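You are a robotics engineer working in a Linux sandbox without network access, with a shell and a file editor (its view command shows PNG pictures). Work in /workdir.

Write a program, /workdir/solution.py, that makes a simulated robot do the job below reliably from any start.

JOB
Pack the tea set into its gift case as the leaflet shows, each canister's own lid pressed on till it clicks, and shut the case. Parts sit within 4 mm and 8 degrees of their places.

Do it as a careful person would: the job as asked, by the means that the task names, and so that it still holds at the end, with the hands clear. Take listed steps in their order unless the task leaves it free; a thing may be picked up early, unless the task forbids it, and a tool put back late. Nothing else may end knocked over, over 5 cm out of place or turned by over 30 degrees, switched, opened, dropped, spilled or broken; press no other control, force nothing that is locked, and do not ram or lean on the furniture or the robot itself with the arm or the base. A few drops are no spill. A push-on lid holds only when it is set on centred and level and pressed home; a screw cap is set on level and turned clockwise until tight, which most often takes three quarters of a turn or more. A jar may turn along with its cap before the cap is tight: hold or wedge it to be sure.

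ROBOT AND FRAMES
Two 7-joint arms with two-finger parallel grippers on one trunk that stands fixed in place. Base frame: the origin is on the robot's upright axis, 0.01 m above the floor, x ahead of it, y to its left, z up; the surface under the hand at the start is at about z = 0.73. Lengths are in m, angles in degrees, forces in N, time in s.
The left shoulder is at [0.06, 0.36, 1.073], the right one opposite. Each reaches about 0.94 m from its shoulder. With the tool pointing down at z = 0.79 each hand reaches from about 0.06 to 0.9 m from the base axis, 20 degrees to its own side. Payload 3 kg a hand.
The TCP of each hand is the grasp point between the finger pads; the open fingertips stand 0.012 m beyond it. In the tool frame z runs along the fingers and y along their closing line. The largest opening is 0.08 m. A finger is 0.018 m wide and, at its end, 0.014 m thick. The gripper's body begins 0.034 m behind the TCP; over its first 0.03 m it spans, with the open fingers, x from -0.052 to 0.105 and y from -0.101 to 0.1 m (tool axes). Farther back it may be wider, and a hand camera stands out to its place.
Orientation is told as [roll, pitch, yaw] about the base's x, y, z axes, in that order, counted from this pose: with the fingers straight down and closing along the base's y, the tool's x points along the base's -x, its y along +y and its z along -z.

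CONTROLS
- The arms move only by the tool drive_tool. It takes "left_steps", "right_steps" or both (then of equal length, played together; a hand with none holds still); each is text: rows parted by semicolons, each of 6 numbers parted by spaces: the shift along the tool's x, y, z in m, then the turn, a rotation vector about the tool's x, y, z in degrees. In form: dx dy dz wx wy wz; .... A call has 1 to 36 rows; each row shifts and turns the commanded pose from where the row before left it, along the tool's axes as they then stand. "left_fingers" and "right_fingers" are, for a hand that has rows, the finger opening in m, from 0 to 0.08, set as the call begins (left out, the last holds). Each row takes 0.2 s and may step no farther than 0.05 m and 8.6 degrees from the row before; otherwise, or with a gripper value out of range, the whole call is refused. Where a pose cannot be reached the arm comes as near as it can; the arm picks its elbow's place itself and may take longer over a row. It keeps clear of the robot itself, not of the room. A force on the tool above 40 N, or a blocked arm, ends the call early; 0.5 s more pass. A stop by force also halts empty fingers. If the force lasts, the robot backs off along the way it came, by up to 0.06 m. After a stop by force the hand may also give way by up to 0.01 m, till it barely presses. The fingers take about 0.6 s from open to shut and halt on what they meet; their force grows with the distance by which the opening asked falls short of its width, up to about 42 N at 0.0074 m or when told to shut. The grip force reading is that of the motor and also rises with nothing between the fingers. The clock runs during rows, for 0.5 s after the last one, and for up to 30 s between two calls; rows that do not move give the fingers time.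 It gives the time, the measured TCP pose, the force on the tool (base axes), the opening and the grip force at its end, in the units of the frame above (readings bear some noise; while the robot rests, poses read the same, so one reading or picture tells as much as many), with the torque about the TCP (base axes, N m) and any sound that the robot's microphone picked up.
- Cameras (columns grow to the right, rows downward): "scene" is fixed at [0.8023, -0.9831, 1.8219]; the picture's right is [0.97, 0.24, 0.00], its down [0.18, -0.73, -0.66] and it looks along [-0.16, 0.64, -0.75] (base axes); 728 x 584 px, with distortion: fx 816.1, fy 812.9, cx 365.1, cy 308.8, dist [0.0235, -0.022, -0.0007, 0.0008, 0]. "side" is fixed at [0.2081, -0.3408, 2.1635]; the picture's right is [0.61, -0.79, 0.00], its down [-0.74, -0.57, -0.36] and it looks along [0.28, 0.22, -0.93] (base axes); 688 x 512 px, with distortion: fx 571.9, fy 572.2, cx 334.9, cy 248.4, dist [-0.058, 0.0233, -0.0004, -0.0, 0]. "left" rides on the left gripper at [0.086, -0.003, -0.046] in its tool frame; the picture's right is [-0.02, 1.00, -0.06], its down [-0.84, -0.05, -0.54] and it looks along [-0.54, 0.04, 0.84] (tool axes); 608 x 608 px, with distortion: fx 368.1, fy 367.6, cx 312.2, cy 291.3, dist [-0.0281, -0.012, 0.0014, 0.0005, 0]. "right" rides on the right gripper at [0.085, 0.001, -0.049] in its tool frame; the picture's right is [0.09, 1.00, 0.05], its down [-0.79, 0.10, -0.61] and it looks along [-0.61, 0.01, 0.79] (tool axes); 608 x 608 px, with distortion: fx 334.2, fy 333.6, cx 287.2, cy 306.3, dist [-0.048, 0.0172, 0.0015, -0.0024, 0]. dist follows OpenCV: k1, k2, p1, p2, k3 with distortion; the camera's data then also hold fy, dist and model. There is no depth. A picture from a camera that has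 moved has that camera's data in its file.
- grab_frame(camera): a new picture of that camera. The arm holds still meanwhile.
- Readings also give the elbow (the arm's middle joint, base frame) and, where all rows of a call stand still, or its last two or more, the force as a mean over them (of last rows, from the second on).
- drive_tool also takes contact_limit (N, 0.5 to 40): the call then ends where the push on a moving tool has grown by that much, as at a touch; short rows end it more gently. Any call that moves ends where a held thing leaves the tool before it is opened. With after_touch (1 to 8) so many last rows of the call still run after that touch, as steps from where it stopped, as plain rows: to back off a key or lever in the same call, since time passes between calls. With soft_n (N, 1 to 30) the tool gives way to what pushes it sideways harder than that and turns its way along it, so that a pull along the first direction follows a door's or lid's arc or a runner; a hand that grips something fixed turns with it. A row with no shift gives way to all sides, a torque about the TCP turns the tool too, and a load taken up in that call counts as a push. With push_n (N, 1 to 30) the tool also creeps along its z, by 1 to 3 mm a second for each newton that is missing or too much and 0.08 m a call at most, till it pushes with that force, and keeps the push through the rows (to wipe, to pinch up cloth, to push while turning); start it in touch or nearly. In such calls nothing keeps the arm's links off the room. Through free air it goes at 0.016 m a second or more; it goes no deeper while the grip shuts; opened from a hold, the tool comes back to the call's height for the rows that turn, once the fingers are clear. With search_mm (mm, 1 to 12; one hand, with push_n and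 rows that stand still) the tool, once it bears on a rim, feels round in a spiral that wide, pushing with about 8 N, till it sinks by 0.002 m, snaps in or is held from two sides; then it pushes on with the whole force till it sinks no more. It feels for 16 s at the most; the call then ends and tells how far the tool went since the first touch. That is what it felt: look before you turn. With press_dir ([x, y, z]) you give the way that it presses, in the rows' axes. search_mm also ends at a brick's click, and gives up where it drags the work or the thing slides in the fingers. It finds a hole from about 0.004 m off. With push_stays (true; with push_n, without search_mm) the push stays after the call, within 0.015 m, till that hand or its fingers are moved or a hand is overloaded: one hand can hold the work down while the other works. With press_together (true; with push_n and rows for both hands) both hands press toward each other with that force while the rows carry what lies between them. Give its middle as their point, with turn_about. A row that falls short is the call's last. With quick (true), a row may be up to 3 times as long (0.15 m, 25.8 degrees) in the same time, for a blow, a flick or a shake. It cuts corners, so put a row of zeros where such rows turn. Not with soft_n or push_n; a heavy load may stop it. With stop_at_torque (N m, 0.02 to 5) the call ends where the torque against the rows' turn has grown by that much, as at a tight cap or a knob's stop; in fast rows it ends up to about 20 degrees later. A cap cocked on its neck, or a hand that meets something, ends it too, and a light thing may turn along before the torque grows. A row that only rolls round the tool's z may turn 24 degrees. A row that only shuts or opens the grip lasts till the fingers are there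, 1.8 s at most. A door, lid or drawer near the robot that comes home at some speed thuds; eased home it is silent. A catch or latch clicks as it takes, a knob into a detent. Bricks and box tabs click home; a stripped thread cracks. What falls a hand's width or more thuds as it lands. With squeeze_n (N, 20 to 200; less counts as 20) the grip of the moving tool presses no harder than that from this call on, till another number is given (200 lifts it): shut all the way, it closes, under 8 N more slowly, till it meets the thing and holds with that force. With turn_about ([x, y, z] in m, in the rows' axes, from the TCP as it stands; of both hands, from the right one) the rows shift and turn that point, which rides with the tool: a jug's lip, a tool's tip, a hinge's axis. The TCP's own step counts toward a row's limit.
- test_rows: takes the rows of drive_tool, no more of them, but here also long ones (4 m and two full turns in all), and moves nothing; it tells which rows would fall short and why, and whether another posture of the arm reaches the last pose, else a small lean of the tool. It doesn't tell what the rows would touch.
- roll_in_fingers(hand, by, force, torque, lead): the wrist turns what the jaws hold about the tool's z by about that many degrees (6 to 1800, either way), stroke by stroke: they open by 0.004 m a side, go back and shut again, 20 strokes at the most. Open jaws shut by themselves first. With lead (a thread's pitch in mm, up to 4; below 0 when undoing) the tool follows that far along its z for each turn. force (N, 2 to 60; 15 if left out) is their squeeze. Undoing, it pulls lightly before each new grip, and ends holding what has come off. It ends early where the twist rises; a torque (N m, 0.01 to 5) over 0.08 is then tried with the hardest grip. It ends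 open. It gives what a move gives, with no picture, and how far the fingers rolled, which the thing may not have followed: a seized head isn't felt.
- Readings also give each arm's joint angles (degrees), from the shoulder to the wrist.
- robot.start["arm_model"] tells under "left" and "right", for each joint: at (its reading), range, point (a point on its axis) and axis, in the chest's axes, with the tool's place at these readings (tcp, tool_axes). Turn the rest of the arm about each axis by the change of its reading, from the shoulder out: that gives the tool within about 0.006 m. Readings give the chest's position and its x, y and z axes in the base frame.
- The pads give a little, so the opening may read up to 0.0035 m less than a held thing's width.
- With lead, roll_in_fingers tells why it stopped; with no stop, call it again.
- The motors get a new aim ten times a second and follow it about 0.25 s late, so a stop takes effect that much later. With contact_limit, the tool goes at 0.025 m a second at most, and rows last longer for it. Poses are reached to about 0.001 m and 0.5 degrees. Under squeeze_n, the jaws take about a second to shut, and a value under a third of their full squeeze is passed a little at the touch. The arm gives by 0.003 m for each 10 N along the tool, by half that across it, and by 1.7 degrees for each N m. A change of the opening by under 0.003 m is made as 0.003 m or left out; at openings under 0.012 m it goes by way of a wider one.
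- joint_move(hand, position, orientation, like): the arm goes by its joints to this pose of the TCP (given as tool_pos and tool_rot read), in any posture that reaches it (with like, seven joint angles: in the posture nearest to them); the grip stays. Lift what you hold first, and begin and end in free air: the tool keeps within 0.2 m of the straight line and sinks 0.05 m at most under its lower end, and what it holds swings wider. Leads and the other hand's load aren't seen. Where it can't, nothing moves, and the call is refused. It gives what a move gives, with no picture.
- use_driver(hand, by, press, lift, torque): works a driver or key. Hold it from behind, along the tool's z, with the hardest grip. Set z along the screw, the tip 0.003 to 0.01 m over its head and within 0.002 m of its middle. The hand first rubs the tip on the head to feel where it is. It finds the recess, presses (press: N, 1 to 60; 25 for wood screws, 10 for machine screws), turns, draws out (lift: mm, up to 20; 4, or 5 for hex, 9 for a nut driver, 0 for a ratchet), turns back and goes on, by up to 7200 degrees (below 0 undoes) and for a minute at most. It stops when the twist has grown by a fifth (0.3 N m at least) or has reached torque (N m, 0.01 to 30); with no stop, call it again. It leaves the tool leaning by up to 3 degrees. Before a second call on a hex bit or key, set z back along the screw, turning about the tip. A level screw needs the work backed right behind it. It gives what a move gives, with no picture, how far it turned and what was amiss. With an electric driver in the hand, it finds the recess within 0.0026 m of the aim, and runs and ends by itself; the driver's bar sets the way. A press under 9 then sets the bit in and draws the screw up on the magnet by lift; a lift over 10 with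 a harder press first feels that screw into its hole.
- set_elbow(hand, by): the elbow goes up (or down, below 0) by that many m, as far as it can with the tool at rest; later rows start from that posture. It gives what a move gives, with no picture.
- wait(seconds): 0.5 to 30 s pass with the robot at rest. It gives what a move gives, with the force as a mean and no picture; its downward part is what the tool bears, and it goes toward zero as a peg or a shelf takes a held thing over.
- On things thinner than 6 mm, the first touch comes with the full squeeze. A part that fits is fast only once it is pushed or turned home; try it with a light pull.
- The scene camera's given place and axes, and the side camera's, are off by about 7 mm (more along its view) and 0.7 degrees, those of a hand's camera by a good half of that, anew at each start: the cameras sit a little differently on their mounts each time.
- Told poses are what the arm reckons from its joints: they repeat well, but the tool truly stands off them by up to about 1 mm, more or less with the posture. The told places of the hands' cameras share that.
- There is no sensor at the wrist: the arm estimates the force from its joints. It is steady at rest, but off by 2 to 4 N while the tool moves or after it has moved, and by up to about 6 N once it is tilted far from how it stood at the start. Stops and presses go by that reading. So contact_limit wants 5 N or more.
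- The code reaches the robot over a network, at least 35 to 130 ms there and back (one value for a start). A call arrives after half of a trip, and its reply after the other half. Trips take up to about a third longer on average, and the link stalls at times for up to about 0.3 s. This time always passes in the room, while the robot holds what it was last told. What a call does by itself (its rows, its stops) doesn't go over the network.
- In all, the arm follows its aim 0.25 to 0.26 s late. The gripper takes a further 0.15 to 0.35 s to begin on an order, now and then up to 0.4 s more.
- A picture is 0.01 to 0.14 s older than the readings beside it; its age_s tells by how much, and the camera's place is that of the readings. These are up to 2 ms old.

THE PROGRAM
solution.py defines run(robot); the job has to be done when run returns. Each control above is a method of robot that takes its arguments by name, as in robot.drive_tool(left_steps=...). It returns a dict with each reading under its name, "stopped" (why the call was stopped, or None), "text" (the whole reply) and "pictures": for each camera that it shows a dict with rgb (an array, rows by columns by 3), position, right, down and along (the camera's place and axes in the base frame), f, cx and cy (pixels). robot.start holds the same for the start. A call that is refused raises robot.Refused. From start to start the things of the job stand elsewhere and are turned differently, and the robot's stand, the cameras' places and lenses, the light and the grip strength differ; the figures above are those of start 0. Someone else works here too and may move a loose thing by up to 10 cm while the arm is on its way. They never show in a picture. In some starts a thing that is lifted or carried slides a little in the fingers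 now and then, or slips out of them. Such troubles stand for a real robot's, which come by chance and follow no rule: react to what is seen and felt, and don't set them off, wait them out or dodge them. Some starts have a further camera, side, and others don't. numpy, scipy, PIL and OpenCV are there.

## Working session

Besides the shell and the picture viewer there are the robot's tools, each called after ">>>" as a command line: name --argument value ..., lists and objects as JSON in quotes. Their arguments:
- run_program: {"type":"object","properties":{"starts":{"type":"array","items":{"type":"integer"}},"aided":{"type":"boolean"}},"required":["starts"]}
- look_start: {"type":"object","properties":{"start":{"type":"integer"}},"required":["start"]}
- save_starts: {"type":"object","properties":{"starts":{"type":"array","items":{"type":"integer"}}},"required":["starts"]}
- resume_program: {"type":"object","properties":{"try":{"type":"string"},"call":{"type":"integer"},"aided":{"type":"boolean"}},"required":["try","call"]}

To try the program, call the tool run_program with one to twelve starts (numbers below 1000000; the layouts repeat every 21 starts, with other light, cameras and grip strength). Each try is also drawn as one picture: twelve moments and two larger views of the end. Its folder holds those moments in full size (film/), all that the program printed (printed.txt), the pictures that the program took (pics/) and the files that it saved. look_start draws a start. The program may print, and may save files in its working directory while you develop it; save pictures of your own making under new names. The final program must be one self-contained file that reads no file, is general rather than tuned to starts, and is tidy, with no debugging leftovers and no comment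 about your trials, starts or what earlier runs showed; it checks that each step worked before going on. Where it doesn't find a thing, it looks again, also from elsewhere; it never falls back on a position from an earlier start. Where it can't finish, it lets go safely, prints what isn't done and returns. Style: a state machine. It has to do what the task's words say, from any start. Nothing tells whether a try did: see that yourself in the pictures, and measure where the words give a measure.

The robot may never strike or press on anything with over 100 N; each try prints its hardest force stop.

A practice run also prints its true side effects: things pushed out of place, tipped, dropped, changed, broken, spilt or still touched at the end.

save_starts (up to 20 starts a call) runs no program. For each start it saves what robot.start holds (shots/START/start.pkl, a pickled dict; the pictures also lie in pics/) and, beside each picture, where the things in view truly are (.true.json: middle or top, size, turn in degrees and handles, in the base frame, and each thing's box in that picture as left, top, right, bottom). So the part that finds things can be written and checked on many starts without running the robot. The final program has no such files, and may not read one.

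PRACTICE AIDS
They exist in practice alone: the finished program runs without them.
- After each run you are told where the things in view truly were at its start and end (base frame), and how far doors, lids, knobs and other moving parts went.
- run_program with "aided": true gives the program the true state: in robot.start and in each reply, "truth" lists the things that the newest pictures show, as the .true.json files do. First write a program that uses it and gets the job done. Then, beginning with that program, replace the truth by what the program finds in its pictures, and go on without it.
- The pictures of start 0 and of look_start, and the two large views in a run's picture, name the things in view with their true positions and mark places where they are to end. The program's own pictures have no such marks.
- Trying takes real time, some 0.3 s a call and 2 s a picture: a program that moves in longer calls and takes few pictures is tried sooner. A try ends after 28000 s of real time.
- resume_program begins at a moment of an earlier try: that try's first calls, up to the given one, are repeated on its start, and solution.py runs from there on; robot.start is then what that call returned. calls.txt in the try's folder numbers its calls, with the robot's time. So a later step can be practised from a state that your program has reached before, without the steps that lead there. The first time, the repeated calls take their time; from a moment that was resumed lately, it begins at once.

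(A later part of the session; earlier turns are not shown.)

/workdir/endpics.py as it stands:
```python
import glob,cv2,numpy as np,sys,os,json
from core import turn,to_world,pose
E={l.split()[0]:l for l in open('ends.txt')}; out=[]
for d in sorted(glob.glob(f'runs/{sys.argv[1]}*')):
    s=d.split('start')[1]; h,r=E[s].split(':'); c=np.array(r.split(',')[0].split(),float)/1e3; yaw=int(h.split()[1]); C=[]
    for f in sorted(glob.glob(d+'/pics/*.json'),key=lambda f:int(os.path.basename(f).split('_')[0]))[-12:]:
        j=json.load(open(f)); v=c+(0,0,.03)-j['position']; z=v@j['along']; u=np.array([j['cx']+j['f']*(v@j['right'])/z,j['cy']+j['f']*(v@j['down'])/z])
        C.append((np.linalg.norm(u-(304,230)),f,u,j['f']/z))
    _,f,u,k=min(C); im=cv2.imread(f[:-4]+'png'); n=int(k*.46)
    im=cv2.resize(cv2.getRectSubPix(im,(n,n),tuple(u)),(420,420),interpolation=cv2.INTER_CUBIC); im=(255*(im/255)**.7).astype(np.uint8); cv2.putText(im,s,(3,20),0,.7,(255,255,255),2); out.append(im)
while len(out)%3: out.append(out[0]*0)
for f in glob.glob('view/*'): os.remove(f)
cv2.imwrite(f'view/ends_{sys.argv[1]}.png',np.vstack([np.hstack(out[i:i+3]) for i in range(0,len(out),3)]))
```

>>> run_program --starts '[95,98,99,100,101,102]'

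```text
start 95: the program ran to its end; ended at 1339 s after 716 calls; force stops 0; side effects: none; picture: runs/043_start95/film.png
truly, at the start (base frame, m): wooden gift case middle [0.538, 0.291, 0.765], turned -8.0 degrees; small clay teapot middle [0.583, 0.783, 0.772], turned -94.0 degrees; small clay lid middle [0.48, 0.021, 0.761], turned 42.0 degrees; green serving beaker middle [0.848, 0.249, 0.776], turned -158.0 degrees; tea strainer middle [0.668, 0.604, 0.762], turned -65.0 degrees; white tasting cup middle [0.543, 0.564, 0.769], turned -162.0 degrees; white tasting cup middle [0.823, 0.348, 0.769], turned -171.0 degrees; white tasting cup middle [0.755, 0.486, 0.769], turned -62.0 degrees; green tasting cup middle [0.85, 0.44, 0.769], turned -112.0 degrees; green tasting cup middle [0.547, 0.097, 0.769], turned 0.0 degrees; green tasting cup middle [0.275, 0.532, 0.769], turned -130.0 degrees; red tea canister middle [0.662, 0.06, 0.778], turned 168.0 degrees; black tea canister middle [0.926, 0.258, 0.778], turned 148.0 degrees; blue tea canister middle [0.604, -0.081, 0.778], turned -12.0 degrees; red canister lid middle [0.773, -0.039, 0.757], turned 22.0 degrees; black canister lid middle [0.8, 0.082, 0.757], turned -85.0 degrees
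truly, at the end (base frame, m): wooden gift case middle [0.578, 0.092, 0.765], turned -7.0 degrees; small clay teapot middle [0.506, 0.167, 0.783], turned -7.0 degrees; small clay lid middle [0.506, 0.166, 0.813], turned -103.0 degrees; green serving beaker middle [0.625, 0.154, 0.786], turned 165.0 degrees; tea strainer middle [0.625, 0.153, 0.809], turned -121.0 degrees; white tasting cup middle [0.468, 0.093, 0.779], turned -169.0 degrees; white tasting cup middle [0.608, 0.076, 0.779], turned 162.0 degrees; white tasting cup middle [0.539, 0.084, 0.779], turned -90.0 degrees; green tasting cup middle [0.531, 0.018, 0.779], turned -70.0 degrees; green tasting cup middle [0.459, 0.027, 0.779], turned -17.0 degrees; green tasting cup middle [0.6, 0.009, 0.779], turned 123.0 degrees; red tea canister middle [0.698, 0.151, 0.788], turned -141.0 degrees; black tea canister middle [0.689, 0.079, 0.788], turned -109.0 degrees; blue tea canister middle [0.68, 0.005, 0.788], turned -20.0 degrees; red canister lid middle [0.698, 0.151, 0.816], turned 44.0 degrees; black canister lid middle [0.689, 0.079, 0.816], turned -52.0 degrees
Setback: the clay lid is not where it was.
Setback: the teapot is not where it was.

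start 98: the program ran to its end; ended at 1132 s after 639 calls; force stops 0; side effects: none; picture: runs/043_start98/film.png
truly, at the start (base frame, m): wooden gift case middle [0.582, 0.046, 0.756], turned -83.0 degrees; small clay teapot middle [0.437, 0.298, 0.764], turned 11.0 degrees; small clay lid middle [0.868, -0.042, 0.753], turned 39.0 degrees; green serving beaker middle [0.766, -0.148, 0.767], turned -42.0 degrees; tea strainer middle [0.873, -0.181, 0.754], turned -55.0 degrees; white tasting cup middle [0.467, -0.365, 0.761], turned -137.0 degrees; white tasting cup middle [0.751, -0.286, 0.761], turned 157.0 degrees; white tasting cup middle [0.435, 0.4, 0.761], turned 62.0 degrees; green tasting cup middle [0.702, -0.323, 0.761], turned 70.0 degrees; green tasting cup middle [0.751, 0.313, 0.761], turned 71.0 degrees; green tasting cup middle [0.678, 0.28, 0.761], turned -161.0 degrees; red tea canister middle [0.684, -0.194, 0.769], turned -74.0 degrees; black tea canister middle [0.665, 0.342, 0.769], turned -169.0 degrees; blue tea canister middle [0.388, 0.043, 0.769], turned 4.0 degrees; red canister lid middle [0.393, -0.055, 0.749], turned -54.0 degrees; black canister lid middle [0.588, -0.204, 0.749], turned 141.0 degrees
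truly, at the end (base frame, m): wooden gift case middle [0.624, 0.003, 0.756], turned -23.0 degrees; small clay teapot middle [0.578, 0.091, 0.774], turned -23.0 degrees; small clay lid middle [0.578, 0.09, 0.803], turned -65.0 degrees; green serving beaker middle [0.684, 0.048, 0.777], turned -83.0 degrees; tea strainer middle [0.684, 0.048, 0.799], turned -89.0 degrees; white tasting cup middle [0.648, -0.019, 0.77], turned 160.0 degrees; white tasting cup middle [0.585, 0.007, 0.77], turned 94.0 degrees; white tasting cup middle [0.522, 0.034, 0.77], turned 48.0 degrees; green tasting cup middle [0.497, -0.025, 0.77], turned 117.0 degrees; green tasting cup middle [0.559, -0.052, 0.77], turned -131.0 degrees; green tasting cup middle [0.622, -0.079, 0.77], turned 35.0 degrees; red tea canister middle [0.749, 0.025, 0.779], turned -97.0 degrees; black tea canister middle [0.721, -0.04, 0.779], turned 88.0 degrees; blue tea canister middle [0.694, -0.105, 0.779], turned 70.0 degrees; red canister lid middle [0.749, 0.025, 0.805], turned -18.0 degrees; black canister lid middle [0.721, -0.04, 0.805], turned 148.0 degrees
Setback: the beaker is not where it was.

start 99: the program ran to its end; ended at 1136 s after 622 calls; force stops 0; side effects: none; picture: runs/043_start99/film.png
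truly, at the start (base frame, m): wooden gift case middle [0.627, 0.009, 0.762], turned -109.0 degrees; small clay teapot middle [0.388, 0.203, 0.769], turned 102.0 degrees; small clay lid middle [0.507, 0.492, 0.758], turned -169.0 degrees; green serving beaker middle [0.539, -0.186, 0.773], turned 178.0 degrees; tea strainer middle [0.752, -0.354, 0.759], turned 133.0 degrees; white tasting cup middle [0.747, 0.317, 0.766], turned -89.0 degrees; white tasting cup middle [0.445, 0.349, 0.766], turned 168.0 degrees; white tasting cup middle [0.743, 0.212, 0.766], turned 126.0 degrees; green tasting cup middle [0.894, -0.041, 0.766], turned 34.0 degrees; green tasting cup middle [0.821, 0.165, 0.766], turned -95.0 degrees; green tasting cup middle [0.547, -0.317, 0.766], turned -151.0 degrees; red tea canister middle [0.66, -0.248, 0.775], turned -32.0 degrees; black tea canister middle [0.73, 0.434, 0.775], turned -29.0 degrees; blue tea canister middle [0.664, 0.221, 0.775], turned -56.0 degrees; red canister lid middle [0.819, -0.151, 0.754], turned -124.0 degrees; black canister lid middle [0.401, -0.221, 0.754], turned 138.0 degrees
truly, at the end (base frame, m): wooden gift case middle [0.466, 0.087, 0.762], turned -109.0 degrees; small clay teapot middle [0.552, 0.14, 0.779], turned -108.0 degrees; small clay lid middle [0.552, 0.14, 0.809], turned -178.0 degrees; green serving beaker middle [0.516, 0.03, 0.783], turned 119.0 degrees; tea strainer middle [0.516, 0.03, 0.806], turned 164.0 degrees; white tasting cup middle [0.445, 0.06, 0.776], turned 94.0 degrees; white tasting cup middle [0.467, 0.128, 0.776], turned -142.0 degrees; white tasting cup middle [0.489, 0.194, 0.776], turned 47.0 degrees; green tasting cup middle [0.381, 0.082, 0.776], turned 86.0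 degrees; green tasting cup middle [0.426, 0.215, 0.776], turned -94.0 degrees; green tasting cup middle [0.403, 0.149, 0.776], turned -31.0 degrees; red tea canister middle [0.499, -0.041, 0.785], turned -101.0 degrees; black tea canister middle [0.43, -0.017, 0.785], turned -108.0 degrees; blue tea canister middle [0.362, 0.006, 0.785], turned 153.0 degrees; red canister lid middle [0.499, -0.041, 0.812], turned 56.0 degrees; black canister lid middle [0.43, -0.017, 0.812], turned 150.0 degrees

start 100: the program ran to its end; ended at 1054 s after 564 calls; force stops 0; side effects: none; picture: runs/043_start100/film.png
truly, at the start (base frame, m): wooden gift case middle [0.641, 0.038, 0.758], turned -94.0 degrees; small clay teapot middle [0.381, 0.205, 0.765], turned 125.0 degrees; small clay lid middle [0.439, 0.351, 0.754], turned 37.0 degrees; green serving beaker middle [0.746, -0.271, 0.769], turned 10.0 degrees; tea strainer middle [0.852, 0.082, 0.755], turned -72.0 degrees; white tasting cup middle [0.477, -0.061, 0.762], turned -30.0 degrees; white tasting cup middle [0.764, 0.247, 0.762], turned 129.0 degrees; white tasting cup middle [0.757, 0.389, 0.762], turned 116.0 degrees; green tasting cup middle [0.524, -0.375, 0.762], turned 3.0 degrees; green tasting cup middle [0.708, 0.289, 0.762], turned 110.0 degrees; green tasting cup middle [0.621, 0.302, 0.762], turned 177.0 degrees; red tea canister middle [0.51, 0.425, 0.771], turned 113.0 degrees; black tea canister middle [0.52, -0.25, 0.771], turned -19.0 degrees; blue tea canister middle [0.527, -0.192, 0.771], turned 72.0 degrees; red canister lid middle [0.773, -0.359, 0.75], turned 31.0 degrees; black canister lid middle [0.874, -0.105, 0.75], turned 166.0 degrees
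truly, at the end (base frame, m): wooden gift case middle [0.6, 0.036, 0.758], turned -4.0 degrees; small clay teapot middle [0.527, 0.105, 0.775], turned -4.0 degrees; small clay lid middle [0.527, 0.105, 0.804], turned -76.0 degrees; green serving beaker middle [0.64, 0.099, 0.778], turned 77.0 degrees; tea strainer middle [0.64, 0.1, 0.8], turned 54.0 degrees; white tasting cup middle [0.494, 0.032, 0.772], turned -3.0 degrees; white tasting cup middle [0.63, 0.023, 0.772], turned -155.0 degrees; white tasting cup middle [0.563, 0.027, 0.772], turned 12.0 degrees; green tasting cup middle [0.49, -0.033, 0.772], turned 69.0 degrees; green tasting cup middle [0.627, -0.042, 0.772], turned 16.0 degrees; green tasting cup middle [0.558, -0.037, 0.772], turned 83.0 degrees; red tea canister middle [0.71, 0.099, 0.78], turned 49.0 degrees; black tea canister middle [0.706, 0.03, 0.78], turned 8.0 degrees; blue tea canister middle [0.702, -0.042, 0.78], turned 79.0 degrees; red canister lid middle [0.71, 0.099, 0.807], turned 77.0 degrees; black canister lid middle [0.706, 0.03, 0.807], turned 103.0 degrees

start 101: the simulator could not run this start; take another

start 102: the program ran to its end; ended at 1200 s after 657 calls; force stops 0; side effects: none; picture: runs/043_start102/film.png
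truly, at the start (base frame, m): wooden gift case middle [0.659, -0.093, 0.757], turned -81.0 degrees; small clay teapot middle [0.589, 0.345, 0.765], turned 163.0 degrees; small clay lid middle [0.785, -0.388, 0.754], turned -102.0 degrees; green serving beaker middle [0.899, -0.039, 0.768], turned -161.0 degrees; tea strainer middle [0.623, -0.384, 0.755], turned 29.0 degrees; white tasting cup middle [0.488, -0.344, 0.762], turned 21.0 degrees; white tasting cup middle [0.429, -0.087, 0.762], turned 168.0 degrees; white tasting cup middle [0.416, 0.197, 0.762], turned 6.0 degrees; green tasting cup middle [0.715, 0.238, 0.762], turned -118.0 degrees; green tasting cup middle [0.746, 0.122, 0.762], turned 99.0 degrees; green tasting cup middle [0.425, -0.161, 0.762], turned 27.0 degrees; red tea canister middle [0.911, -0.154, 0.77], turned -142.0 degrees; black tea canister middle [0.812, 0.221, 0.77], turned 42.0 degrees; blue tea canister middle [0.621, -0.288, 0.77], turned 107.0 degrees; red canister lid middle [0.368, -0.375, 0.75], turned 49.0 degrees; black canister lid middle [0.48, 0.089, 0.75], turned 44.0 degrees
truly, at the end (base frame, m): wooden gift case middle [0.579, 0.025, 0.757], turned -51.0 degrees; small clay teapot middle [0.58, 0.121, 0.774], turned -50.0 degrees; small clay lid middle [0.58, 0.12, 0.803], turned -65.0 degrees; green serving beaker middle [0.652, 0.037, 0.778], turned -111.0 degrees; tea strainer middle [0.652, 0.037, 0.799], turned 108.0 degrees; white tasting cup middle [0.589, -0.006, 0.771], turned 20.0 degrees; white tasting cup middle [0.546, 0.047, 0.771], turned 166.0 degrees; white tasting cup middle [0.505, 0.1, 0.771], turned -85.0 degrees; green tasting cup middle [0.54, -0.045, 0.771], turned 101.0 degrees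; green tasting cup middle [0.498, 0.006, 0.771], turned 94.0 degrees; green tasting cup middle [0.456, 0.059, 0.771], turned -4.0 degrees; red tea canister middle [0.699, -0.015, 0.78], turned 127.0 degrees; black tea canister middle [0.646, -0.058, 0.78], turned 41.0 degrees; blue tea canister middle [0.591, -0.1, 0.78], turned 86.0 degrees; red canister lid middle [0.699, -0.015, 0.806], turned -155.0 degrees; black canister lid middle [0.646, -0.058, 0.806], turned -17.0 degrees
Setback: the teapot is not in the fingers.
```

```bash
cd /workdir && md5sum solution.py bak/final_v3.py && ls runs | tail -14 && tail -3 ends.txt | cut -c1-60; grep -c "^95 " ends.txt
```

```text
4a8a4ac9db29abc50f69beec49c75fb6  solution.py
4a8a4ac9db29abc50f69beec49c75fb6  bak/final_v3.py
039_start89
039_start90
039_start91
040_start92
040_start93
040_start94
040_start95
040_start96
040_start97
043_start100
043_start102
043_start95
043_start98
043_start99
95 -7 -7: 539 89 765,468 164 783,468 164 813,586 150 786,586
96 -171 -170: 588 91 751,673 42 768,673 42 796,562 23 771,56
97 -166 -165: 615 -153 751,708 -196 769,708 -196 799,595 -22
1
```

```bash
cd /workdir && sed -i '/^95 /d' ends.txt && cat >> ends.txt <<'EOF'
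95 -7 -7: 578 92 765,506 167 783,506 166 813,625 154 786,625 153 809,468 93 779,608 76 779,539 84 779,531 18 779,459 27 779,600 9 779,698 151 788,689 79 788,680 5 788,698 151 816,689 79 816
98 -23 -23: 624 3 756,578 91 774,578 90 803,684 48 777,684 48 799,648 -19 770,585 7 770,522 34 770,497 -25 770,559 -52 770,622 -79 770,749 25 779,721 -40 779,694 -105 779,749 25 805,721 -40 805
99 -109 -108: 466 87 762,552 140 779,552 140 809,516 30 783,516 30 806,445 60 776,467 128 776,489 194 776,381 82 776,426 215 776,403 149 776,499 -41 785,430 -17 785,362 6 785,499 -41 812,430 -17 812
100 -4 -4: 600 36 758,527 105 775,527 105 804,640 99 778,640 100 800,494 32 772,630 23 772,563 27 772,490 -33 772,627 -42 772,558 -37 772,710 99 780,706 30 780,702 -42 780,710 99 807,706 30 807
102 -51 -50: 579 25 757,580 121 774,580 120 803,652 37 778,652 37 799,589 -6 771,546 47 771,505 100 771,540 -45 771,498 6 771,456 59 771,699 -15 780,646 -58 780,591 -100 780,699 -15 806,646 -58 806
EOF
python3 chk.py 95 98 99 100 102; python3 endpics.py 043; ls runs/043_start95/film
```

```text
95 scale 1.019 wells 11 max xy off 2.1 mm max z off 0.6 mm lids z [0.6 0.6] teapot turn 0
    case pose fitted within its rounding: max 1.6 mm (cup)
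98 scale 0.975 wells 11 max xy off 1.9 mm max z off 0.9 mm lids z [0.7 0.7] teapot turn 0
    case pose fitted within its rounding: max 1.2 mm (cup)
99 scale 1.006 wells 11 max xy off 1.9 mm max z off 0.6 mm lids z [0.2 0.2] teapot turn 1
    case pose fitted within its rounding: max 1.3 mm (cup)
100 scale 0.976 wells 11 max xy off 2.3 mm max z off 0.7 mm lids z [0.7 0.7] teapot turn 0
    case pose fitted within its rounding: max 1.6 mm (canister)
102 scale 0.962 wells 11 max xy off 3.0 mm max z off 1.4 mm lids z [1.4 1.4] teapot turn 1
    case pose fitted within its rounding: max 2.3 mm (clay lid)
00_0s.png
01_37s.png
02_78s.png
03_158s.png
04_224s.png
05_331s.png
06_455s.png
07_631s.png
08_867s.png
09_1014s.png
10_1185s.png
11_1339s.png
```

View /workdir/view/ends_043.png

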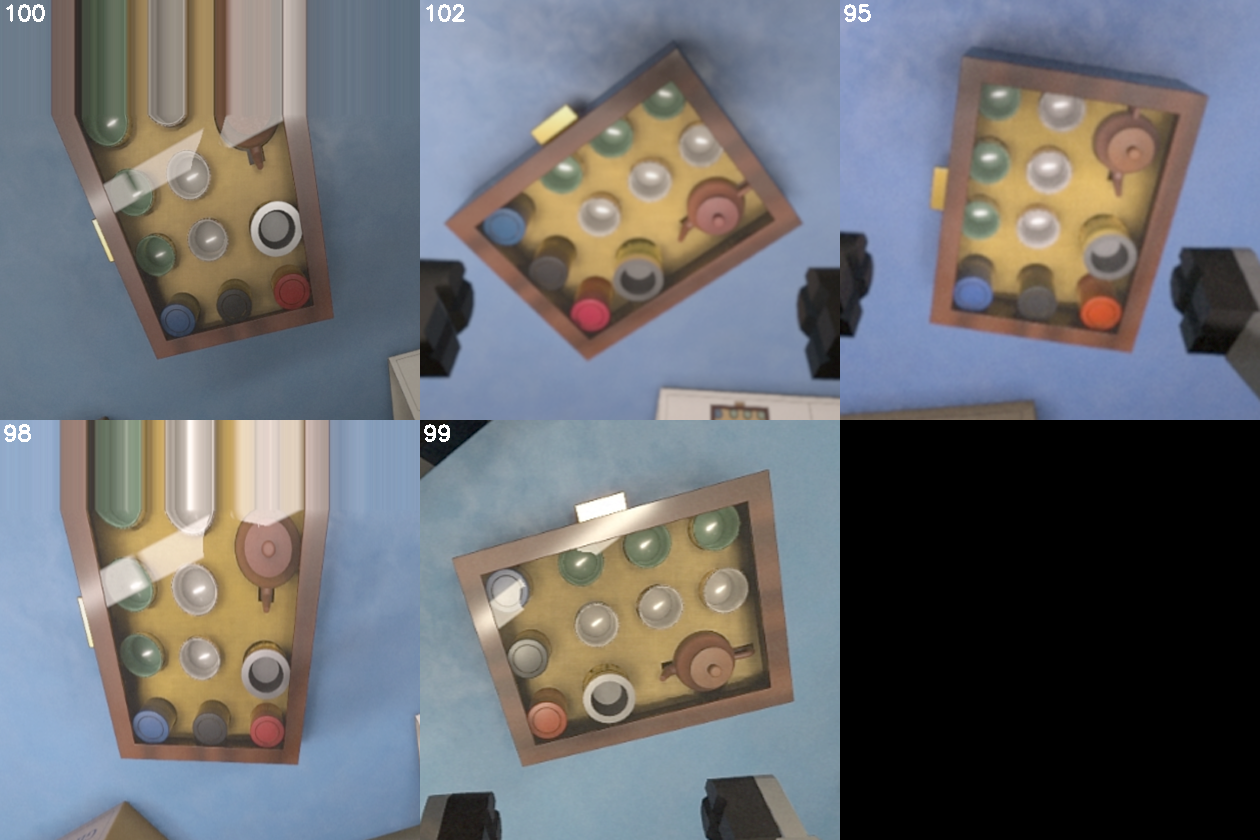

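>>> run_program --starts '[103,104,105,106,107,108,109,110]'

```text
start 103: the program ran to its end; ended at 1005 s after 561 calls; force stops 0; side effects: none; picture: runs/044_start103/film.png
truly, at the start (base frame, m): wooden gift case middle [0.63, -0.045, 0.75], turned -94.0 degrees; small clay teapot middle [0.564, 0.198, 0.758], turned -84.0 degrees; small clay lid middle [0.732, 0.34, 0.746], turned -4.0 degrees; green serving beaker middle [0.76, 0.215, 0.762], turned -116.0 degrees; tea strainer middle [0.499, -0.435, 0.747], turned -115.0 degrees; white tasting cup middle [0.653, 0.183, 0.755], turned -113.0 degrees; white tasting cup middle [0.33, -0.217, 0.755], turned 128.0 degrees; white tasting cup middle [0.457, 0.304, 0.755], turned 79.0 degrees; green tasting cup middle [0.604, 0.344, 0.755], turned 5.0 degrees; green tasting cup middle [0.854, -0.057, 0.755], turned -146.0 degrees; green tasting cup middle [0.425, 0.086, 0.755], turned 118.0 degrees; red tea canister middle [0.808, -0.359, 0.764], turned -74.0 degrees; black tea canister middle [0.36, 0.088, 0.764], turned -136.0 degrees; blue tea canister middle [0.719, -0.254, 0.764], turned -129.0 degrees; red canister lid middle [0.852, -0.226, 0.742], turned -163.0 degrees; black canister lid middle [0.433, -0.126, 0.742], turned -27.0 degrees
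truly, at the end (base frame, m): wooden gift case middle [0.589, 0.112, 0.75], turned -79.0 degrees; small clay teapot middle [0.641, 0.206, 0.768], turned -78.0 degrees; small clay lid middle [0.64, 0.204, 0.8], turned 116.0 degrees; green serving beaker middle [0.665, 0.086, 0.772], turned -106.0 degrees; tea strainer middle [0.665, 0.086, 0.796], turned 15.0 degrees; white tasting cup middle [0.584, 0.077, 0.765], turned -123.0 degrees; white tasting cup middle [0.556, 0.222, 0.765], turned 129.0 degrees; white tasting cup middle [0.569, 0.149, 0.765], turned 109.0 degrees; green tasting cup middle [0.501, 0.137, 0.765], turned -4.0 degrees; green tasting cup middle [0.514, 0.064, 0.765], turned 15.0 degrees; green tasting cup middle [0.488, 0.21, 0.765], turned 149.0 degrees; red tea canister middle [0.686, 0.012, 0.774], turned 6.0 degrees; black tea canister middle [0.609, -0.001, 0.774], turned -136.0 degrees; blue tea canister middle [0.535, -0.015, 0.774], turned -78.0 degrees; red canister lid middle [0.686, 0.012, 0.803], turned 177.0 degrees; black canister lid middle [0.609, -0.001, 0.803], turned 23.0 degrees

start 104: the program ran to its end; ended at 1219 s after 659 calls; force stops 0; side effects: none; picture: runs/044_start104/film.png
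truly, at the start (base frame, m): wooden gift case middle [0.601, -0.091, 0.749], turned -89.0 degrees; small clay teapot middle [0.43, 0.306, 0.756], turned -167.0 degrees; small clay lid middle [0.716, 0.327, 0.745], turned 64.0 degrees; green serving beaker middle [0.598, -0.403, 0.759], turned -85.0 degrees; tea strainer middle [0.726, 0.258, 0.746], turned -100.0 degrees; white tasting cup middle [0.367, 0.074, 0.753], turned -53.0 degrees; white tasting cup middle [0.616, 0.321, 0.753], turned -53.0 degrees; white tasting cup middle [0.53, 0.108, 0.753], turned -107.0 degrees; green tasting cup middle [0.376, -0.444, 0.753], turned -37.0 degrees; green tasting cup middle [0.711, 0.168, 0.753], turned -137.0 degrees; green tasting cup middle [0.588, 0.225, 0.753], turned 38.0 degrees; red tea canister middle [0.862, -0.305, 0.761], turned -123.0 degrees; black tea canister middle [0.863, -0.117, 0.761], turned 88.0 degrees; blue tea canister middle [0.381, -0.203, 0.761], turned -26.0 degrees; red canister lid middle [0.528, -0.296, 0.741], turned 1.0 degrees; black canister lid middle [0.697, -0.427, 0.741], turned -18.0 degrees
truly, at the end (base frame, m): wooden gift case middle [0.601, -0.053, 0.749], turned -45.0 degrees; small clay teapot middle [0.591, 0.046, 0.766], turned -44.0 degrees; small clay lid middle [0.592, 0.046, 0.795], turned 170.0 degrees; green serving beaker middle [0.674, -0.033, 0.769], turned -50.0 degrees; tea strainer middle [0.675, -0.033, 0.791], turned 135.0 degrees; white tasting cup middle [0.616, -0.083, 0.763], turned -108.0 degrees; white tasting cup middle [0.568, -0.034, 0.763], turned -98.0 degrees; white tasting cup middle [0.517, 0.014, 0.763], turned 162.0 degrees; green tasting cup middle [0.521, -0.081, 0.763], turned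 -1.0 degrees; green tasting cup middle [0.472, -0.032, 0.763], turned -93.0 degrees; green tasting cup middle [0.57, -0.129, 0.763], turned -107.0 degrees; red tea canister middle [0.728, -0.078, 0.771], turned 178.0 degrees; black tea canister middle [0.677, -0.129, 0.771], turned 133.0 degrees; blue tea canister middle [0.629, -0.179, 0.771], turned -51.0 degrees; red canister lid middle [0.728, -0.078, 0.798], turned 156.0 degrees; black canister lid middle [0.677, -0.129, 0.798], turned 17.0 degrees
Setback: the red canister is not in the fingers.
Setback: the red canister is not in the fingers.

start 105: the program ran to its end; ended at 1060 s after 563 calls; force stops 0; side effects: none; picture: runs/044_start105/film.png
truly, at the start (base frame, m): wooden gift case middle [0.541, -0.068, 0.746], turned -110.0 degrees; small clay teapot middle [0.444, 0.305, 0.753], turned 124.0 degrees; small clay lid middle [0.788, -0.005, 0.742], turned -4.0 degrees; green serving beaker middle [0.834, -0.239, 0.757], turned 83.0 degrees; tea strainer middle [0.69, -0.444, 0.743], turned 30.0 degrees; white tasting cup middle [0.783, 0.084, 0.75], turned -162.0 degrees; white tasting cup middle [0.624, 0.186, 0.75], turned 104.0 degrees; white tasting cup middle [0.399, 0.113, 0.75], turned 103.0 degrees; green tasting cup middle [0.736, 0.311, 0.75], turned 96.0 degrees; green tasting cup middle [0.717, 0.246, 0.75], turned -2.0 degrees; green tasting cup middle [0.543, -0.272, 0.75], turned 65.0 degrees; red tea canister middle [0.754, -0.143, 0.759], turned 46.0 degrees; black tea canister middle [0.602, -0.33, 0.759], turned -172.0 degrees; blue tea canister middle [0.605, 0.272, 0.759], turned -50.0 degrees; red canister lid middle [0.408, -0.424, 0.738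], turned -142.0 degrees; black canister lid middle [0.7, -0.316, 0.738], turned 61.0 degrees
truly, at the end (base frame, m): wooden gift case middle [0.381, -0.03, 0.746], turned -95.0 degrees; small clay teapot middle [0.452, 0.04, 0.763], turned -95.0 degrees; small clay lid middle [0.452, 0.04, 0.792], turned -140.0 degrees; green serving beaker middle [0.443, -0.073, 0.766], turned 78.0 degrees; tea strainer middle [0.442, -0.074, 0.789], turned 74.0 degrees; white tasting cup middle [0.373, 0.009, 0.76], turned 33.0 degrees; white tasting cup middle [0.366, -0.061, 0.76], turned -101.0 degrees; white tasting cup middle [0.379, 0.076, 0.76], turned 157.0 degrees; green tasting cup middle [0.308, 0.017, 0.76], turned 100.0 degrees; green tasting cup middle [0.315, 0.083, 0.76], turned -98.0 degrees; green tasting cup middle [0.302, -0.053, 0.76], turned 99.0 degrees; red tea canister middle [0.442, -0.144, 0.768], turned 129.0 degrees; black tea canister middle [0.372, -0.137, 0.768], turned -97.0 degrees; blue tea canister middle [0.301, -0.13, 0.768], turned -95.0 degrees; red canister lid middle [0.442, -0.144, 0.795], turned -28.0 degrees; black canister lid middle [0.372, -0.137, 0.795], turned 100.0 degrees
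Setback: the red canister is not in the fingers.

start 106: the program ran to its end; ended at 953 s after 531 calls; force stops 0; side effects: none; picture: runs/044_start106/film.png
truly, at the start (base frame, m): wooden gift case middle [0.499, 0.17, 0.751], turned -16.0 degrees; small clay teapot middle [0.638, 0.552, 0.759], turned -102.0 degrees; small clay lid middle [0.512, 0.439, 0.747], turned -139.0 degrees; green serving beaker middle [0.685, -0.154, 0.763], turned 90.0 degrees; tea strainer middle [0.474, 0.513, 0.749], turned 47.0 degrees; white tasting cup middle [0.72, 0.198, 0.756], turned -59.0 degrees; white tasting cup middle [0.808, 0.272, 0.756], turned 44.0 degrees; white tasting cup middle [0.6, -0.036, 0.756], turned -88.0 degrees; green tasting cup middle [0.801, 0.099, 0.756], turned -151.0 degrees; green tasting cup middle [0.699, -0.066, 0.756], turned 157.0 degrees; green tasting cup middle [0.346, 0.514, 0.756], turned 149.0 degrees; red tea canister middle [0.601, -0.2, 0.765], turned 46.0 degrees; black tea canister middle [0.572, 0.513, 0.765], turned 2.0 degrees; blue tea canister middle [0.567, 0.663, 0.765], turned 165.0 degrees; red canister lid middle [0.394, -0.091, 0.743], turned -23.0 degrees; black canister lid middle [0.84, 0.039, 0.743], turned -125.0 degrees
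truly, at the end (base frame, m): wooden gift case middle [0.499, 0.168, 0.751], turned -15.0 degrees; small clay teapot middle [0.438, 0.255, 0.77], turned -16.0 degrees; small clay lid middle [0.438, 0.254, 0.801], turned 55.0 degrees; green serving beaker middle [0.556, 0.226, 0.773], turned 115.0 degrees; tea strainer middle [0.557, 0.226, 0.797], turned -98.0 degrees; white tasting cup middle [0.457, 0.167, 0.766], turned -44.0 degrees; white tasting cup middle [0.528, 0.147, 0.766], turned 68.0 degrees; white tasting cup middle [0.386, 0.186, 0.766], turned -144.0 degrees; green tasting cup middle [0.439, 0.101, 0.766], turned 153.0 degrees; green tasting cup middle [0.368, 0.12, 0.766], turned 171.0 degrees; green tasting cup middle [0.51, 0.081, 0.766], turned 93.0 degrees; red tea canister middle [0.63, 0.211, 0.775], turned 131.0 degrees; black tea canister middle [0.611, 0.138, 0.775], turned -73.0 degrees; blue tea canister middle [0.59, 0.065, 0.775], turned 79.0 degrees; red canister lid middle [0.63, 0.211, 0.804], turned 52.0 degrees; black canister lid middle [0.611, 0.138, 0.804], turned 39.0 degrees

start 107: the program ran to its end; ended at 1484 s after 799 calls; force stops 0; side effects: none; picture: runs/044_start107/film.png
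truly, at the start (base frame, m): wooden gift case middle [0.719, 0.082, 0.749], turned 4.0 degrees; small clay teapot middle [0.434, 0.29, 0.758], turned 107.0 degrees; small clay lid middle [0.592, 0.556, 0.745], turned 71.0 degrees; green serving beaker middle [0.441, 0.125, 0.761], turned -4.0 degrees; tea strainer middle [0.57, 0.469, 0.747], turned -157.0 degrees; white tasting cup middle [0.567, -0.105, 0.754], turned 11.0 degrees; white tasting cup middle [0.72, 0.333, 0.754], turned -129.0 degrees; white tasting cup middle [0.756, 0.481, 0.754], turned -133.0 degrees; green tasting cup middle [0.617, -0.208, 0.754], turned 75.0 degrees; green tasting cup middle [0.728, 0.4, 0.754], turned 18.0 degrees; green tasting cup middle [0.829, 0.303, 0.754], turned -67.0 degrees; red tea canister middle [0.505, -0.306, 0.763], turned 124.0 degrees; black tea canister middle [0.855, -0.094, 0.763], turned 14.0 degrees; blue tea canister middle [0.657, 0.388, 0.763], turned 62.0 degrees; red canister lid middle [0.49, -0.038, 0.741], turned -121.0 degrees; black canister lid middle [0.395, -0.016, 0.741], turned 53.0 degrees
truly, at the end (base frame, m): wooden gift case middle [0.442, -0.04, 0.749], turned 4.0 degrees; small clay teapot middle [0.351, 0.022, 0.768], turned 5.0 degrees; small clay lid middle [0.35, 0.022, 0.8], turned -16.0 degrees; green serving beaker middle [0.478, 0.034, 0.772], turned 31.0 degrees; tea strainer middle [0.479, 0.034, 0.796], turned 138.0 degrees; white tasting cup middle [0.478, -0.05, 0.765], turned -86.0 degrees; white tasting cup middle [0.402, -0.056, 0.765], turned 135.0 degrees; white tasting cup middle [0.328, -0.062, 0.765], turned 51.0 degrees; green tasting cup middle [0.408, -0.126, 0.765], turned 79.0 degrees; green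 tasting cup middle [0.333, -0.133, 0.765], turned -20.0 degrees; green tasting cup middle [0.483, -0.121, 0.765], turned -43.0 degrees; red tea canister middle [0.555, 0.047, 0.774], turned 158.0 degrees; black tea canister middle [0.561, -0.031, 0.774], turned 78.0 degrees; blue tea canister middle [0.566, -0.108, 0.774], turned 106.0 degrees; red canister lid middle [0.555, 0.047, 0.803], turned -117.0 degrees; black canister lid middle [0.561, -0.031, 0.803], turned 48.0 degrees
Setback: the red lid is not in the fingers.
Setback: the white cup is not in the fingers.
Setback: the red canister is not where it was.

start 108: the program ran to its end; ended at 998 s after 559 calls; force stops 1, the hardest at 40 N; side effects: none; picture: runs/044_start108/film.png
truly, at the start (base frame, m): wooden gift case middle [0.609, 0.138, 0.762], turned -73.0 degrees; small clay teapot middle [0.574, 0.443, 0.769], turned -116.0 degrees; small clay lid middle [0.578, -0.294, 0.758], turned 114.0 degrees; green serving beaker middle [0.412, -0.077, 0.773], turned -99.0 degrees; tea strainer middle [0.702, -0.174, 0.759], turned -67.0 degrees; white tasting cup middle [0.773, 0.422, 0.766], turned 76.0 degrees; white tasting cup middle [0.717, 0.36, 0.766], turned 94.0 degrees; white tasting cup middle [0.536, 0.565, 0.766], turned -56.0 degrees; green tasting cup middle [0.367, 0.018, 0.766], turned 117.0 degrees; green tasting cup middle [0.736, 0.491, 0.766], turned -37.0 degrees; green tasting cup middle [0.365, 0.112, 0.766], turned 98.0 degrees; red tea canister middle [0.845, 0.081, 0.775], turned 153.0 degrees; black tea canister middle [0.631, 0.603, 0.775], turned -1.0 degrees; blue tea canister middle [0.453, -0.218, 0.775], turned 140.0 degrees; red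 canister lid middle [0.343, 0.496, 0.754], turned 42.0 degrees; black canister lid middle [0.552, -0.183, 0.754], turned 80.0 degrees
truly, at the end (base frame, m): wooden gift case middle [0.569, 0.176, 0.762], turned -177.0 degrees; small clay teapot middle [0.653, 0.115, 0.78], turned -177.0 degrees; small clay lid middle [0.653, 0.115, 0.81], turned -104.0 degrees; green serving beaker middle [0.533, 0.107, 0.783], turned 104.0 degrees; tea strainer middle [0.534, 0.107, 0.806], turned 36.0 degrees; white tasting cup middle [0.537, 0.187, 0.776], turned -41.0 degrees; white tasting cup middle [0.679, 0.194, 0.776], turned 76.0 degrees; white tasting cup middle [0.607, 0.191, 0.776], turned -171.0 degrees; green tasting cup middle [0.532, 0.255, 0.776], turned -150.0 degrees; green tasting cup middle [0.676, 0.263, 0.776], turned -94.0 degrees; green tasting cup middle [0.604, 0.259, 0.776], turned 71.0 degrees; red tea canister middle [0.461, 0.096, 0.785], turned -4.0 degrees; black tea canister middle [0.456, 0.171, 0.785], turned -108.0 degrees; blue tea canister middle [0.453, 0.246, 0.785], turned 163.0 degrees; red canister lid middle [0.461, 0.096, 0.813], turned 35.0 degrees; black canister lid middle [0.456, 0.171, 0.813], turned 112.0 degrees
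Setback: the white cup is not where it was.

start 109: the program ran to its end; ended at 1119 s after 619 calls; force stops 0; side effects: none; picture: runs/044_start109/film.png
truly, at the start (base frame, m): wooden gift case middle [0.48, -0.058, 0.758], turned 82.0 degrees; small clay teapot middle [0.381, 0.379, 0.766], turned -95.0 degrees; small clay lid middle [0.655, -0.472, 0.754], turned -94.0 degrees; green serving beaker middle [0.562, 0.212, 0.77], turned -110.0 degrees; tea strainer middle [0.752, 0.174, 0.755], turned -25.0 degrees; white tasting cup middle [0.669, 0.265, 0.763], turned 178.0 degrees; white tasting cup middle [0.662, 0.192, 0.763], turned 163.0 degrees; white tasting cup middle [0.466, -0.375, 0.763], turned 94.0 degrees; green tasting cup middle [0.665, 0.366, 0.763], turned -49.0 degrees; green tasting cup middle [0.718, 0.059, 0.763], turned -154.0 degrees; green tasting cup middle [0.714, -0.297, 0.763], turned -83.0 degrees; red tea canister middle [0.748, -0.161, 0.772], turned 117.0 degrees; black tea canister middle [0.323, 0.216, 0.772], turned -112.0 degrees; blue tea canister middle [0.579, -0.337, 0.772], turned 63.0 degrees; red canister lid middle [0.857, -0.282, 0.75], turned 0.0 degrees; black canister lid middle [0.542, 0.32, 0.75], turned -177.0 degrees
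truly, at the end (base frame, m): wooden gift case middle [0.48, -0.055, 0.758], turned 155.0 degrees; small clay teapot middle [0.527, -0.151, 0.777], turned 155.0 degrees; small clay lid middle [0.526, -0.151, 0.809], turned -47.0 degrees; green serving beaker middle [0.414, -0.103, 0.781], turned -145.0 degrees; tea strainer middle [0.414, -0.103, 0.805], turned -60.0 degrees; white tasting cup middle [0.522, -0.061, 0.773], turned 153.0 degrees; white tasting cup middle [0.59, -0.092, 0.773], turned -132.0 degrees; white tasting cup middle [0.454, -0.03, 0.773], turned -150.0 degrees; green tasting cup middle [0.62, -0.028, 0.773], turned -24.0 degrees; green tasting cup middle [0.551, 0.003, 0.773], turned -152.0 degrees; green tasting cup middle [0.484, 0.035, 0.773], turned -48.0 degrees; red tea canister middle [0.34, -0.075, 0.783], turned -78.0 degrees; black tea canister middle [0.373, -0.006, 0.783], turned -67.0 degrees; blue tea canister middle [0.406, 0.064, 0.783], turned 88.0 degrees; red canister lid middle [0.34, -0.075, 0.812], turned -82.0 degrees; black canister lid middle [0.373, -0.006, 0.812], turned 108.0 degrees
Setback: the green cup is not in the fingers.
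Setback: the red lid is not in the fingers.

start 110: the program ran to its end; ended at 1552 s after 820 calls; force stops 0; side effects: none; picture: runs/044_start110/film.png
truly, at the start (base frame, m): wooden gift case middle [0.628, 0.048, 0.755], turned -90.0 degrees; small clay teapot middle [0.45, 0.292, 0.763], turned -51.0 degrees; small clay lid middle [0.392, -0.199, 0.751], turned -21.0 degrees; green serving beaker middle [0.697, -0.213, 0.767], turned -143.0 degrees; tea strainer middle [0.781, 0.237, 0.752], turned 30.0 degrees; white tasting cup middle [0.825, 0.4, 0.759], turned 177.0 degrees; white tasting cup middle [0.474, 0.462, 0.759], turned 178.0 degrees; white tasting cup middle [0.669, 0.256, 0.759], turned -160.0 degrees; green tasting cup middle [0.844, 0.172, 0.759], turned 32.0 degrees; green tasting cup middle [0.548, -0.281, 0.759], turned 144.0 degrees; green tasting cup middle [0.679, 0.402, 0.759], turned 150.0 degrees; red tea canister middle [0.855, -0.039, 0.769], turned 52.0 degrees; black tea canister middle [0.434, 0.135, 0.769], turned 53.0 degrees; blue tea canister middle [0.779, -0.249, 0.769], turned -32.0 degrees; red canister lid middle [0.705, -0.358, 0.747], turned 14.0 degrees; black canister lid middle [0.601, -0.172, 0.747], turned -158.0 degrees
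truly, at the end (base frame, m): wooden gift case middle [0.468, 0.05, 0.755], turned -1.0 degrees; small clay teapot middle [0.387, 0.119, 0.773], turned 0.0 degrees; small clay lid middle [0.387, 0.118, 0.804], turned 10.0 degrees; green serving beaker middle [0.508, 0.119, 0.777], turned -84.0 degrees; tea strainer middle [0.508, 0.119, 0.801], turned 96.0 degrees; white tasting cup middle [0.429, 0.038, 0.77], turned 6.0 degrees; white tasting cup middle [0.355, 0.04, 0.77], turned -174.0 degrees; white tasting cup middle [0.501, 0.037, 0.77], turned 179.0 degrees; green tasting cup middle [0.499, -0.032, 0.77], turned 91.0 degrees; green tasting cup middle [0.353, -0.029, 0.77], turned -177.0 degrees; green tasting cup middle [0.427, -0.03, 0.77], turned -42.0 degrees; red tea canister middle [0.585, 0.123, 0.779], turned 160.0 degrees; black tea canister middle [0.584, 0.048, 0.779], turned -28.0 degrees; blue tea canister middle [0.581, -0.028, 0.779], turned -3.0 degrees; red canister lid middle [0.585, 0.123, 0.807], turned 133.0 degrees; black canister lid middle [0.584, 0.048, 0.807], turned -109.0 degrees
Setback: the strainer is not in the fingers.
Setback: the white cup is not in the fingers.
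Setback: the white cup is not in the fingers.
Setback: the red lid is not in the fingers.
```

```bash
cd /workdir && md5sum solution.py bak/final_v3.py && sed -i -E '/^(10[3-9]|110) /d' ends.txt && cat >> ends.txt <<'EOF'
103 -79 -78: 589 112 750,641 206 768,640 204 800,665 86 772,665 86 796,584 77 765,556 222 765,569 149 765,501 137 765,514 64 765,488 210 765,686 12 774,609 -1 774,535 -15 774,686 12 803,609 -1 803
104 -45 -44: 601 -53 749,591 46 766,592 46 795,674 -33 769,675 -33 791,616 -83 763,568 -34 763,517 14 763,521 -81 763,472 -32 763,570 -129 763,728 -78 771,677 -129 771,629 -179 771,728 -78 798,677 -129 798
105 -95 -95: 381 -30 746,452 40 763,452 40 792,443 -73 766,442 -74 789,373 9 760,366 -61 760,379 76 760,308 17 760,315 83 760,302 -53 760,442 -144 768,372 -137 768,301 -130 768,442 -144 795,372 -137 795
106 -15 -16: 499 168 751,438 255 770,438 254 801,556 226 773,557 226 797,457 167 766,528 147 766,386 186 766,439 101 766,368 120 766,510 81 766,630 211 775,611 138 775,590 65 775,630 211 804,611 138 804
107 4 5: 442 -40 749,351 22 768,350 22 800,478 34 772,479 34 796,478 -50 765,402 -56 765,328 -62 765,408 -126 765,333 -133 765,483 -121 765,555 47 774,561 -31 774,566 -108 774,555 47 803,561 -31 803
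108 -177 -177: 569 176 762,653 115 780,653 115 810,533 107 783,534 107 806,537 187 776,679 194 776,607 191 776,532 255 776,676 263 776,604 259 776,461 96 785,456 171 785,453 246 785,461 96 813,456 171 813
109 155 155: 480 -55 758,527 -151 777,526 -151 809,414 -103 781,414 -103 805,522 -61 773,590 -92 773,454 -30 773,620 -28 773,551 3 773,484 35 773,340 -75 783,373 -6 783,406 64 783,340 -75 812,373 -6 812
110 -1 0: 468 50 755,387 119 773,387 118 804,508 119 777,508 119 801,429 38 770,355 40 770,501 37 770,499 -32 770,353 -29 770,427 -30 770,585 123 779,584 48 779,581 -28 779,585 123 807,584 48 807
EOF
python3 chk.py 103 104 105 106 107 108 109 110; python3 endpics.py 044
```

```text
4a8a4ac9db29abc50f69beec49c75fb6  solution.py
4a8a4ac9db29abc50f69beec49c75fb6  bak/final_v3.py
103 scale 1.055 wells 11 max xy off 2.8 mm max z off 0.8 mm lids z [0.8 0.8] teapot turn 1
    case pose fitted within its rounding: max 1.8 mm (clay lid)
104 scale 0.985 wells 11 max xy off 2.5 mm max z off 0.8 mm lids z [0.3 0.3] teapot turn 1
    case pose fitted within its rounding: max 2.1 mm (cup)
105 scale 0.984 wells 11 max xy off 2.5 mm max z off 0.7 mm lids z [0.3 0.3] teapot turn 0
    case pose fitted within its rounding: max 2.1 mm (cup)
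106 scale 1.052 wells 11 max xy off 2.6 mm max z off 0.9 mm lids z [0.9 0.9] teapot turn -1
    case pose fitted within its rounding: max 1.9 mm (strainer)
107 scale 1.083 wells 11 max xy off 3.0 mm max z off 0.8 mm lids z [0.4 0.4] teapot turn 1
    case pose fitted within its rounding: max 2.2 mm (strainer)
108 scale 1.029 wells 11 max xy off 1.9 mm max z off 0.8 mm lids z [0.1 0.1] teapot turn 0
    case pose fitted within its rounding: max 1.4 mm (canister)
109 scale 1.070 wells 11 max xy off 2.4 mm max z off 1.0 mm lids z [1. 1.] teapot turn 0
    case pose fitted within its rounding: max 2.0 mm (clay lid)
110 scale 1.049 wells 11 max xy off 2.1 mm max z off 0.6 mm lids z [0.1 0.1] teapot turn 1
    case pose fitted within its rounding: max 1.7 mm (cup)
```

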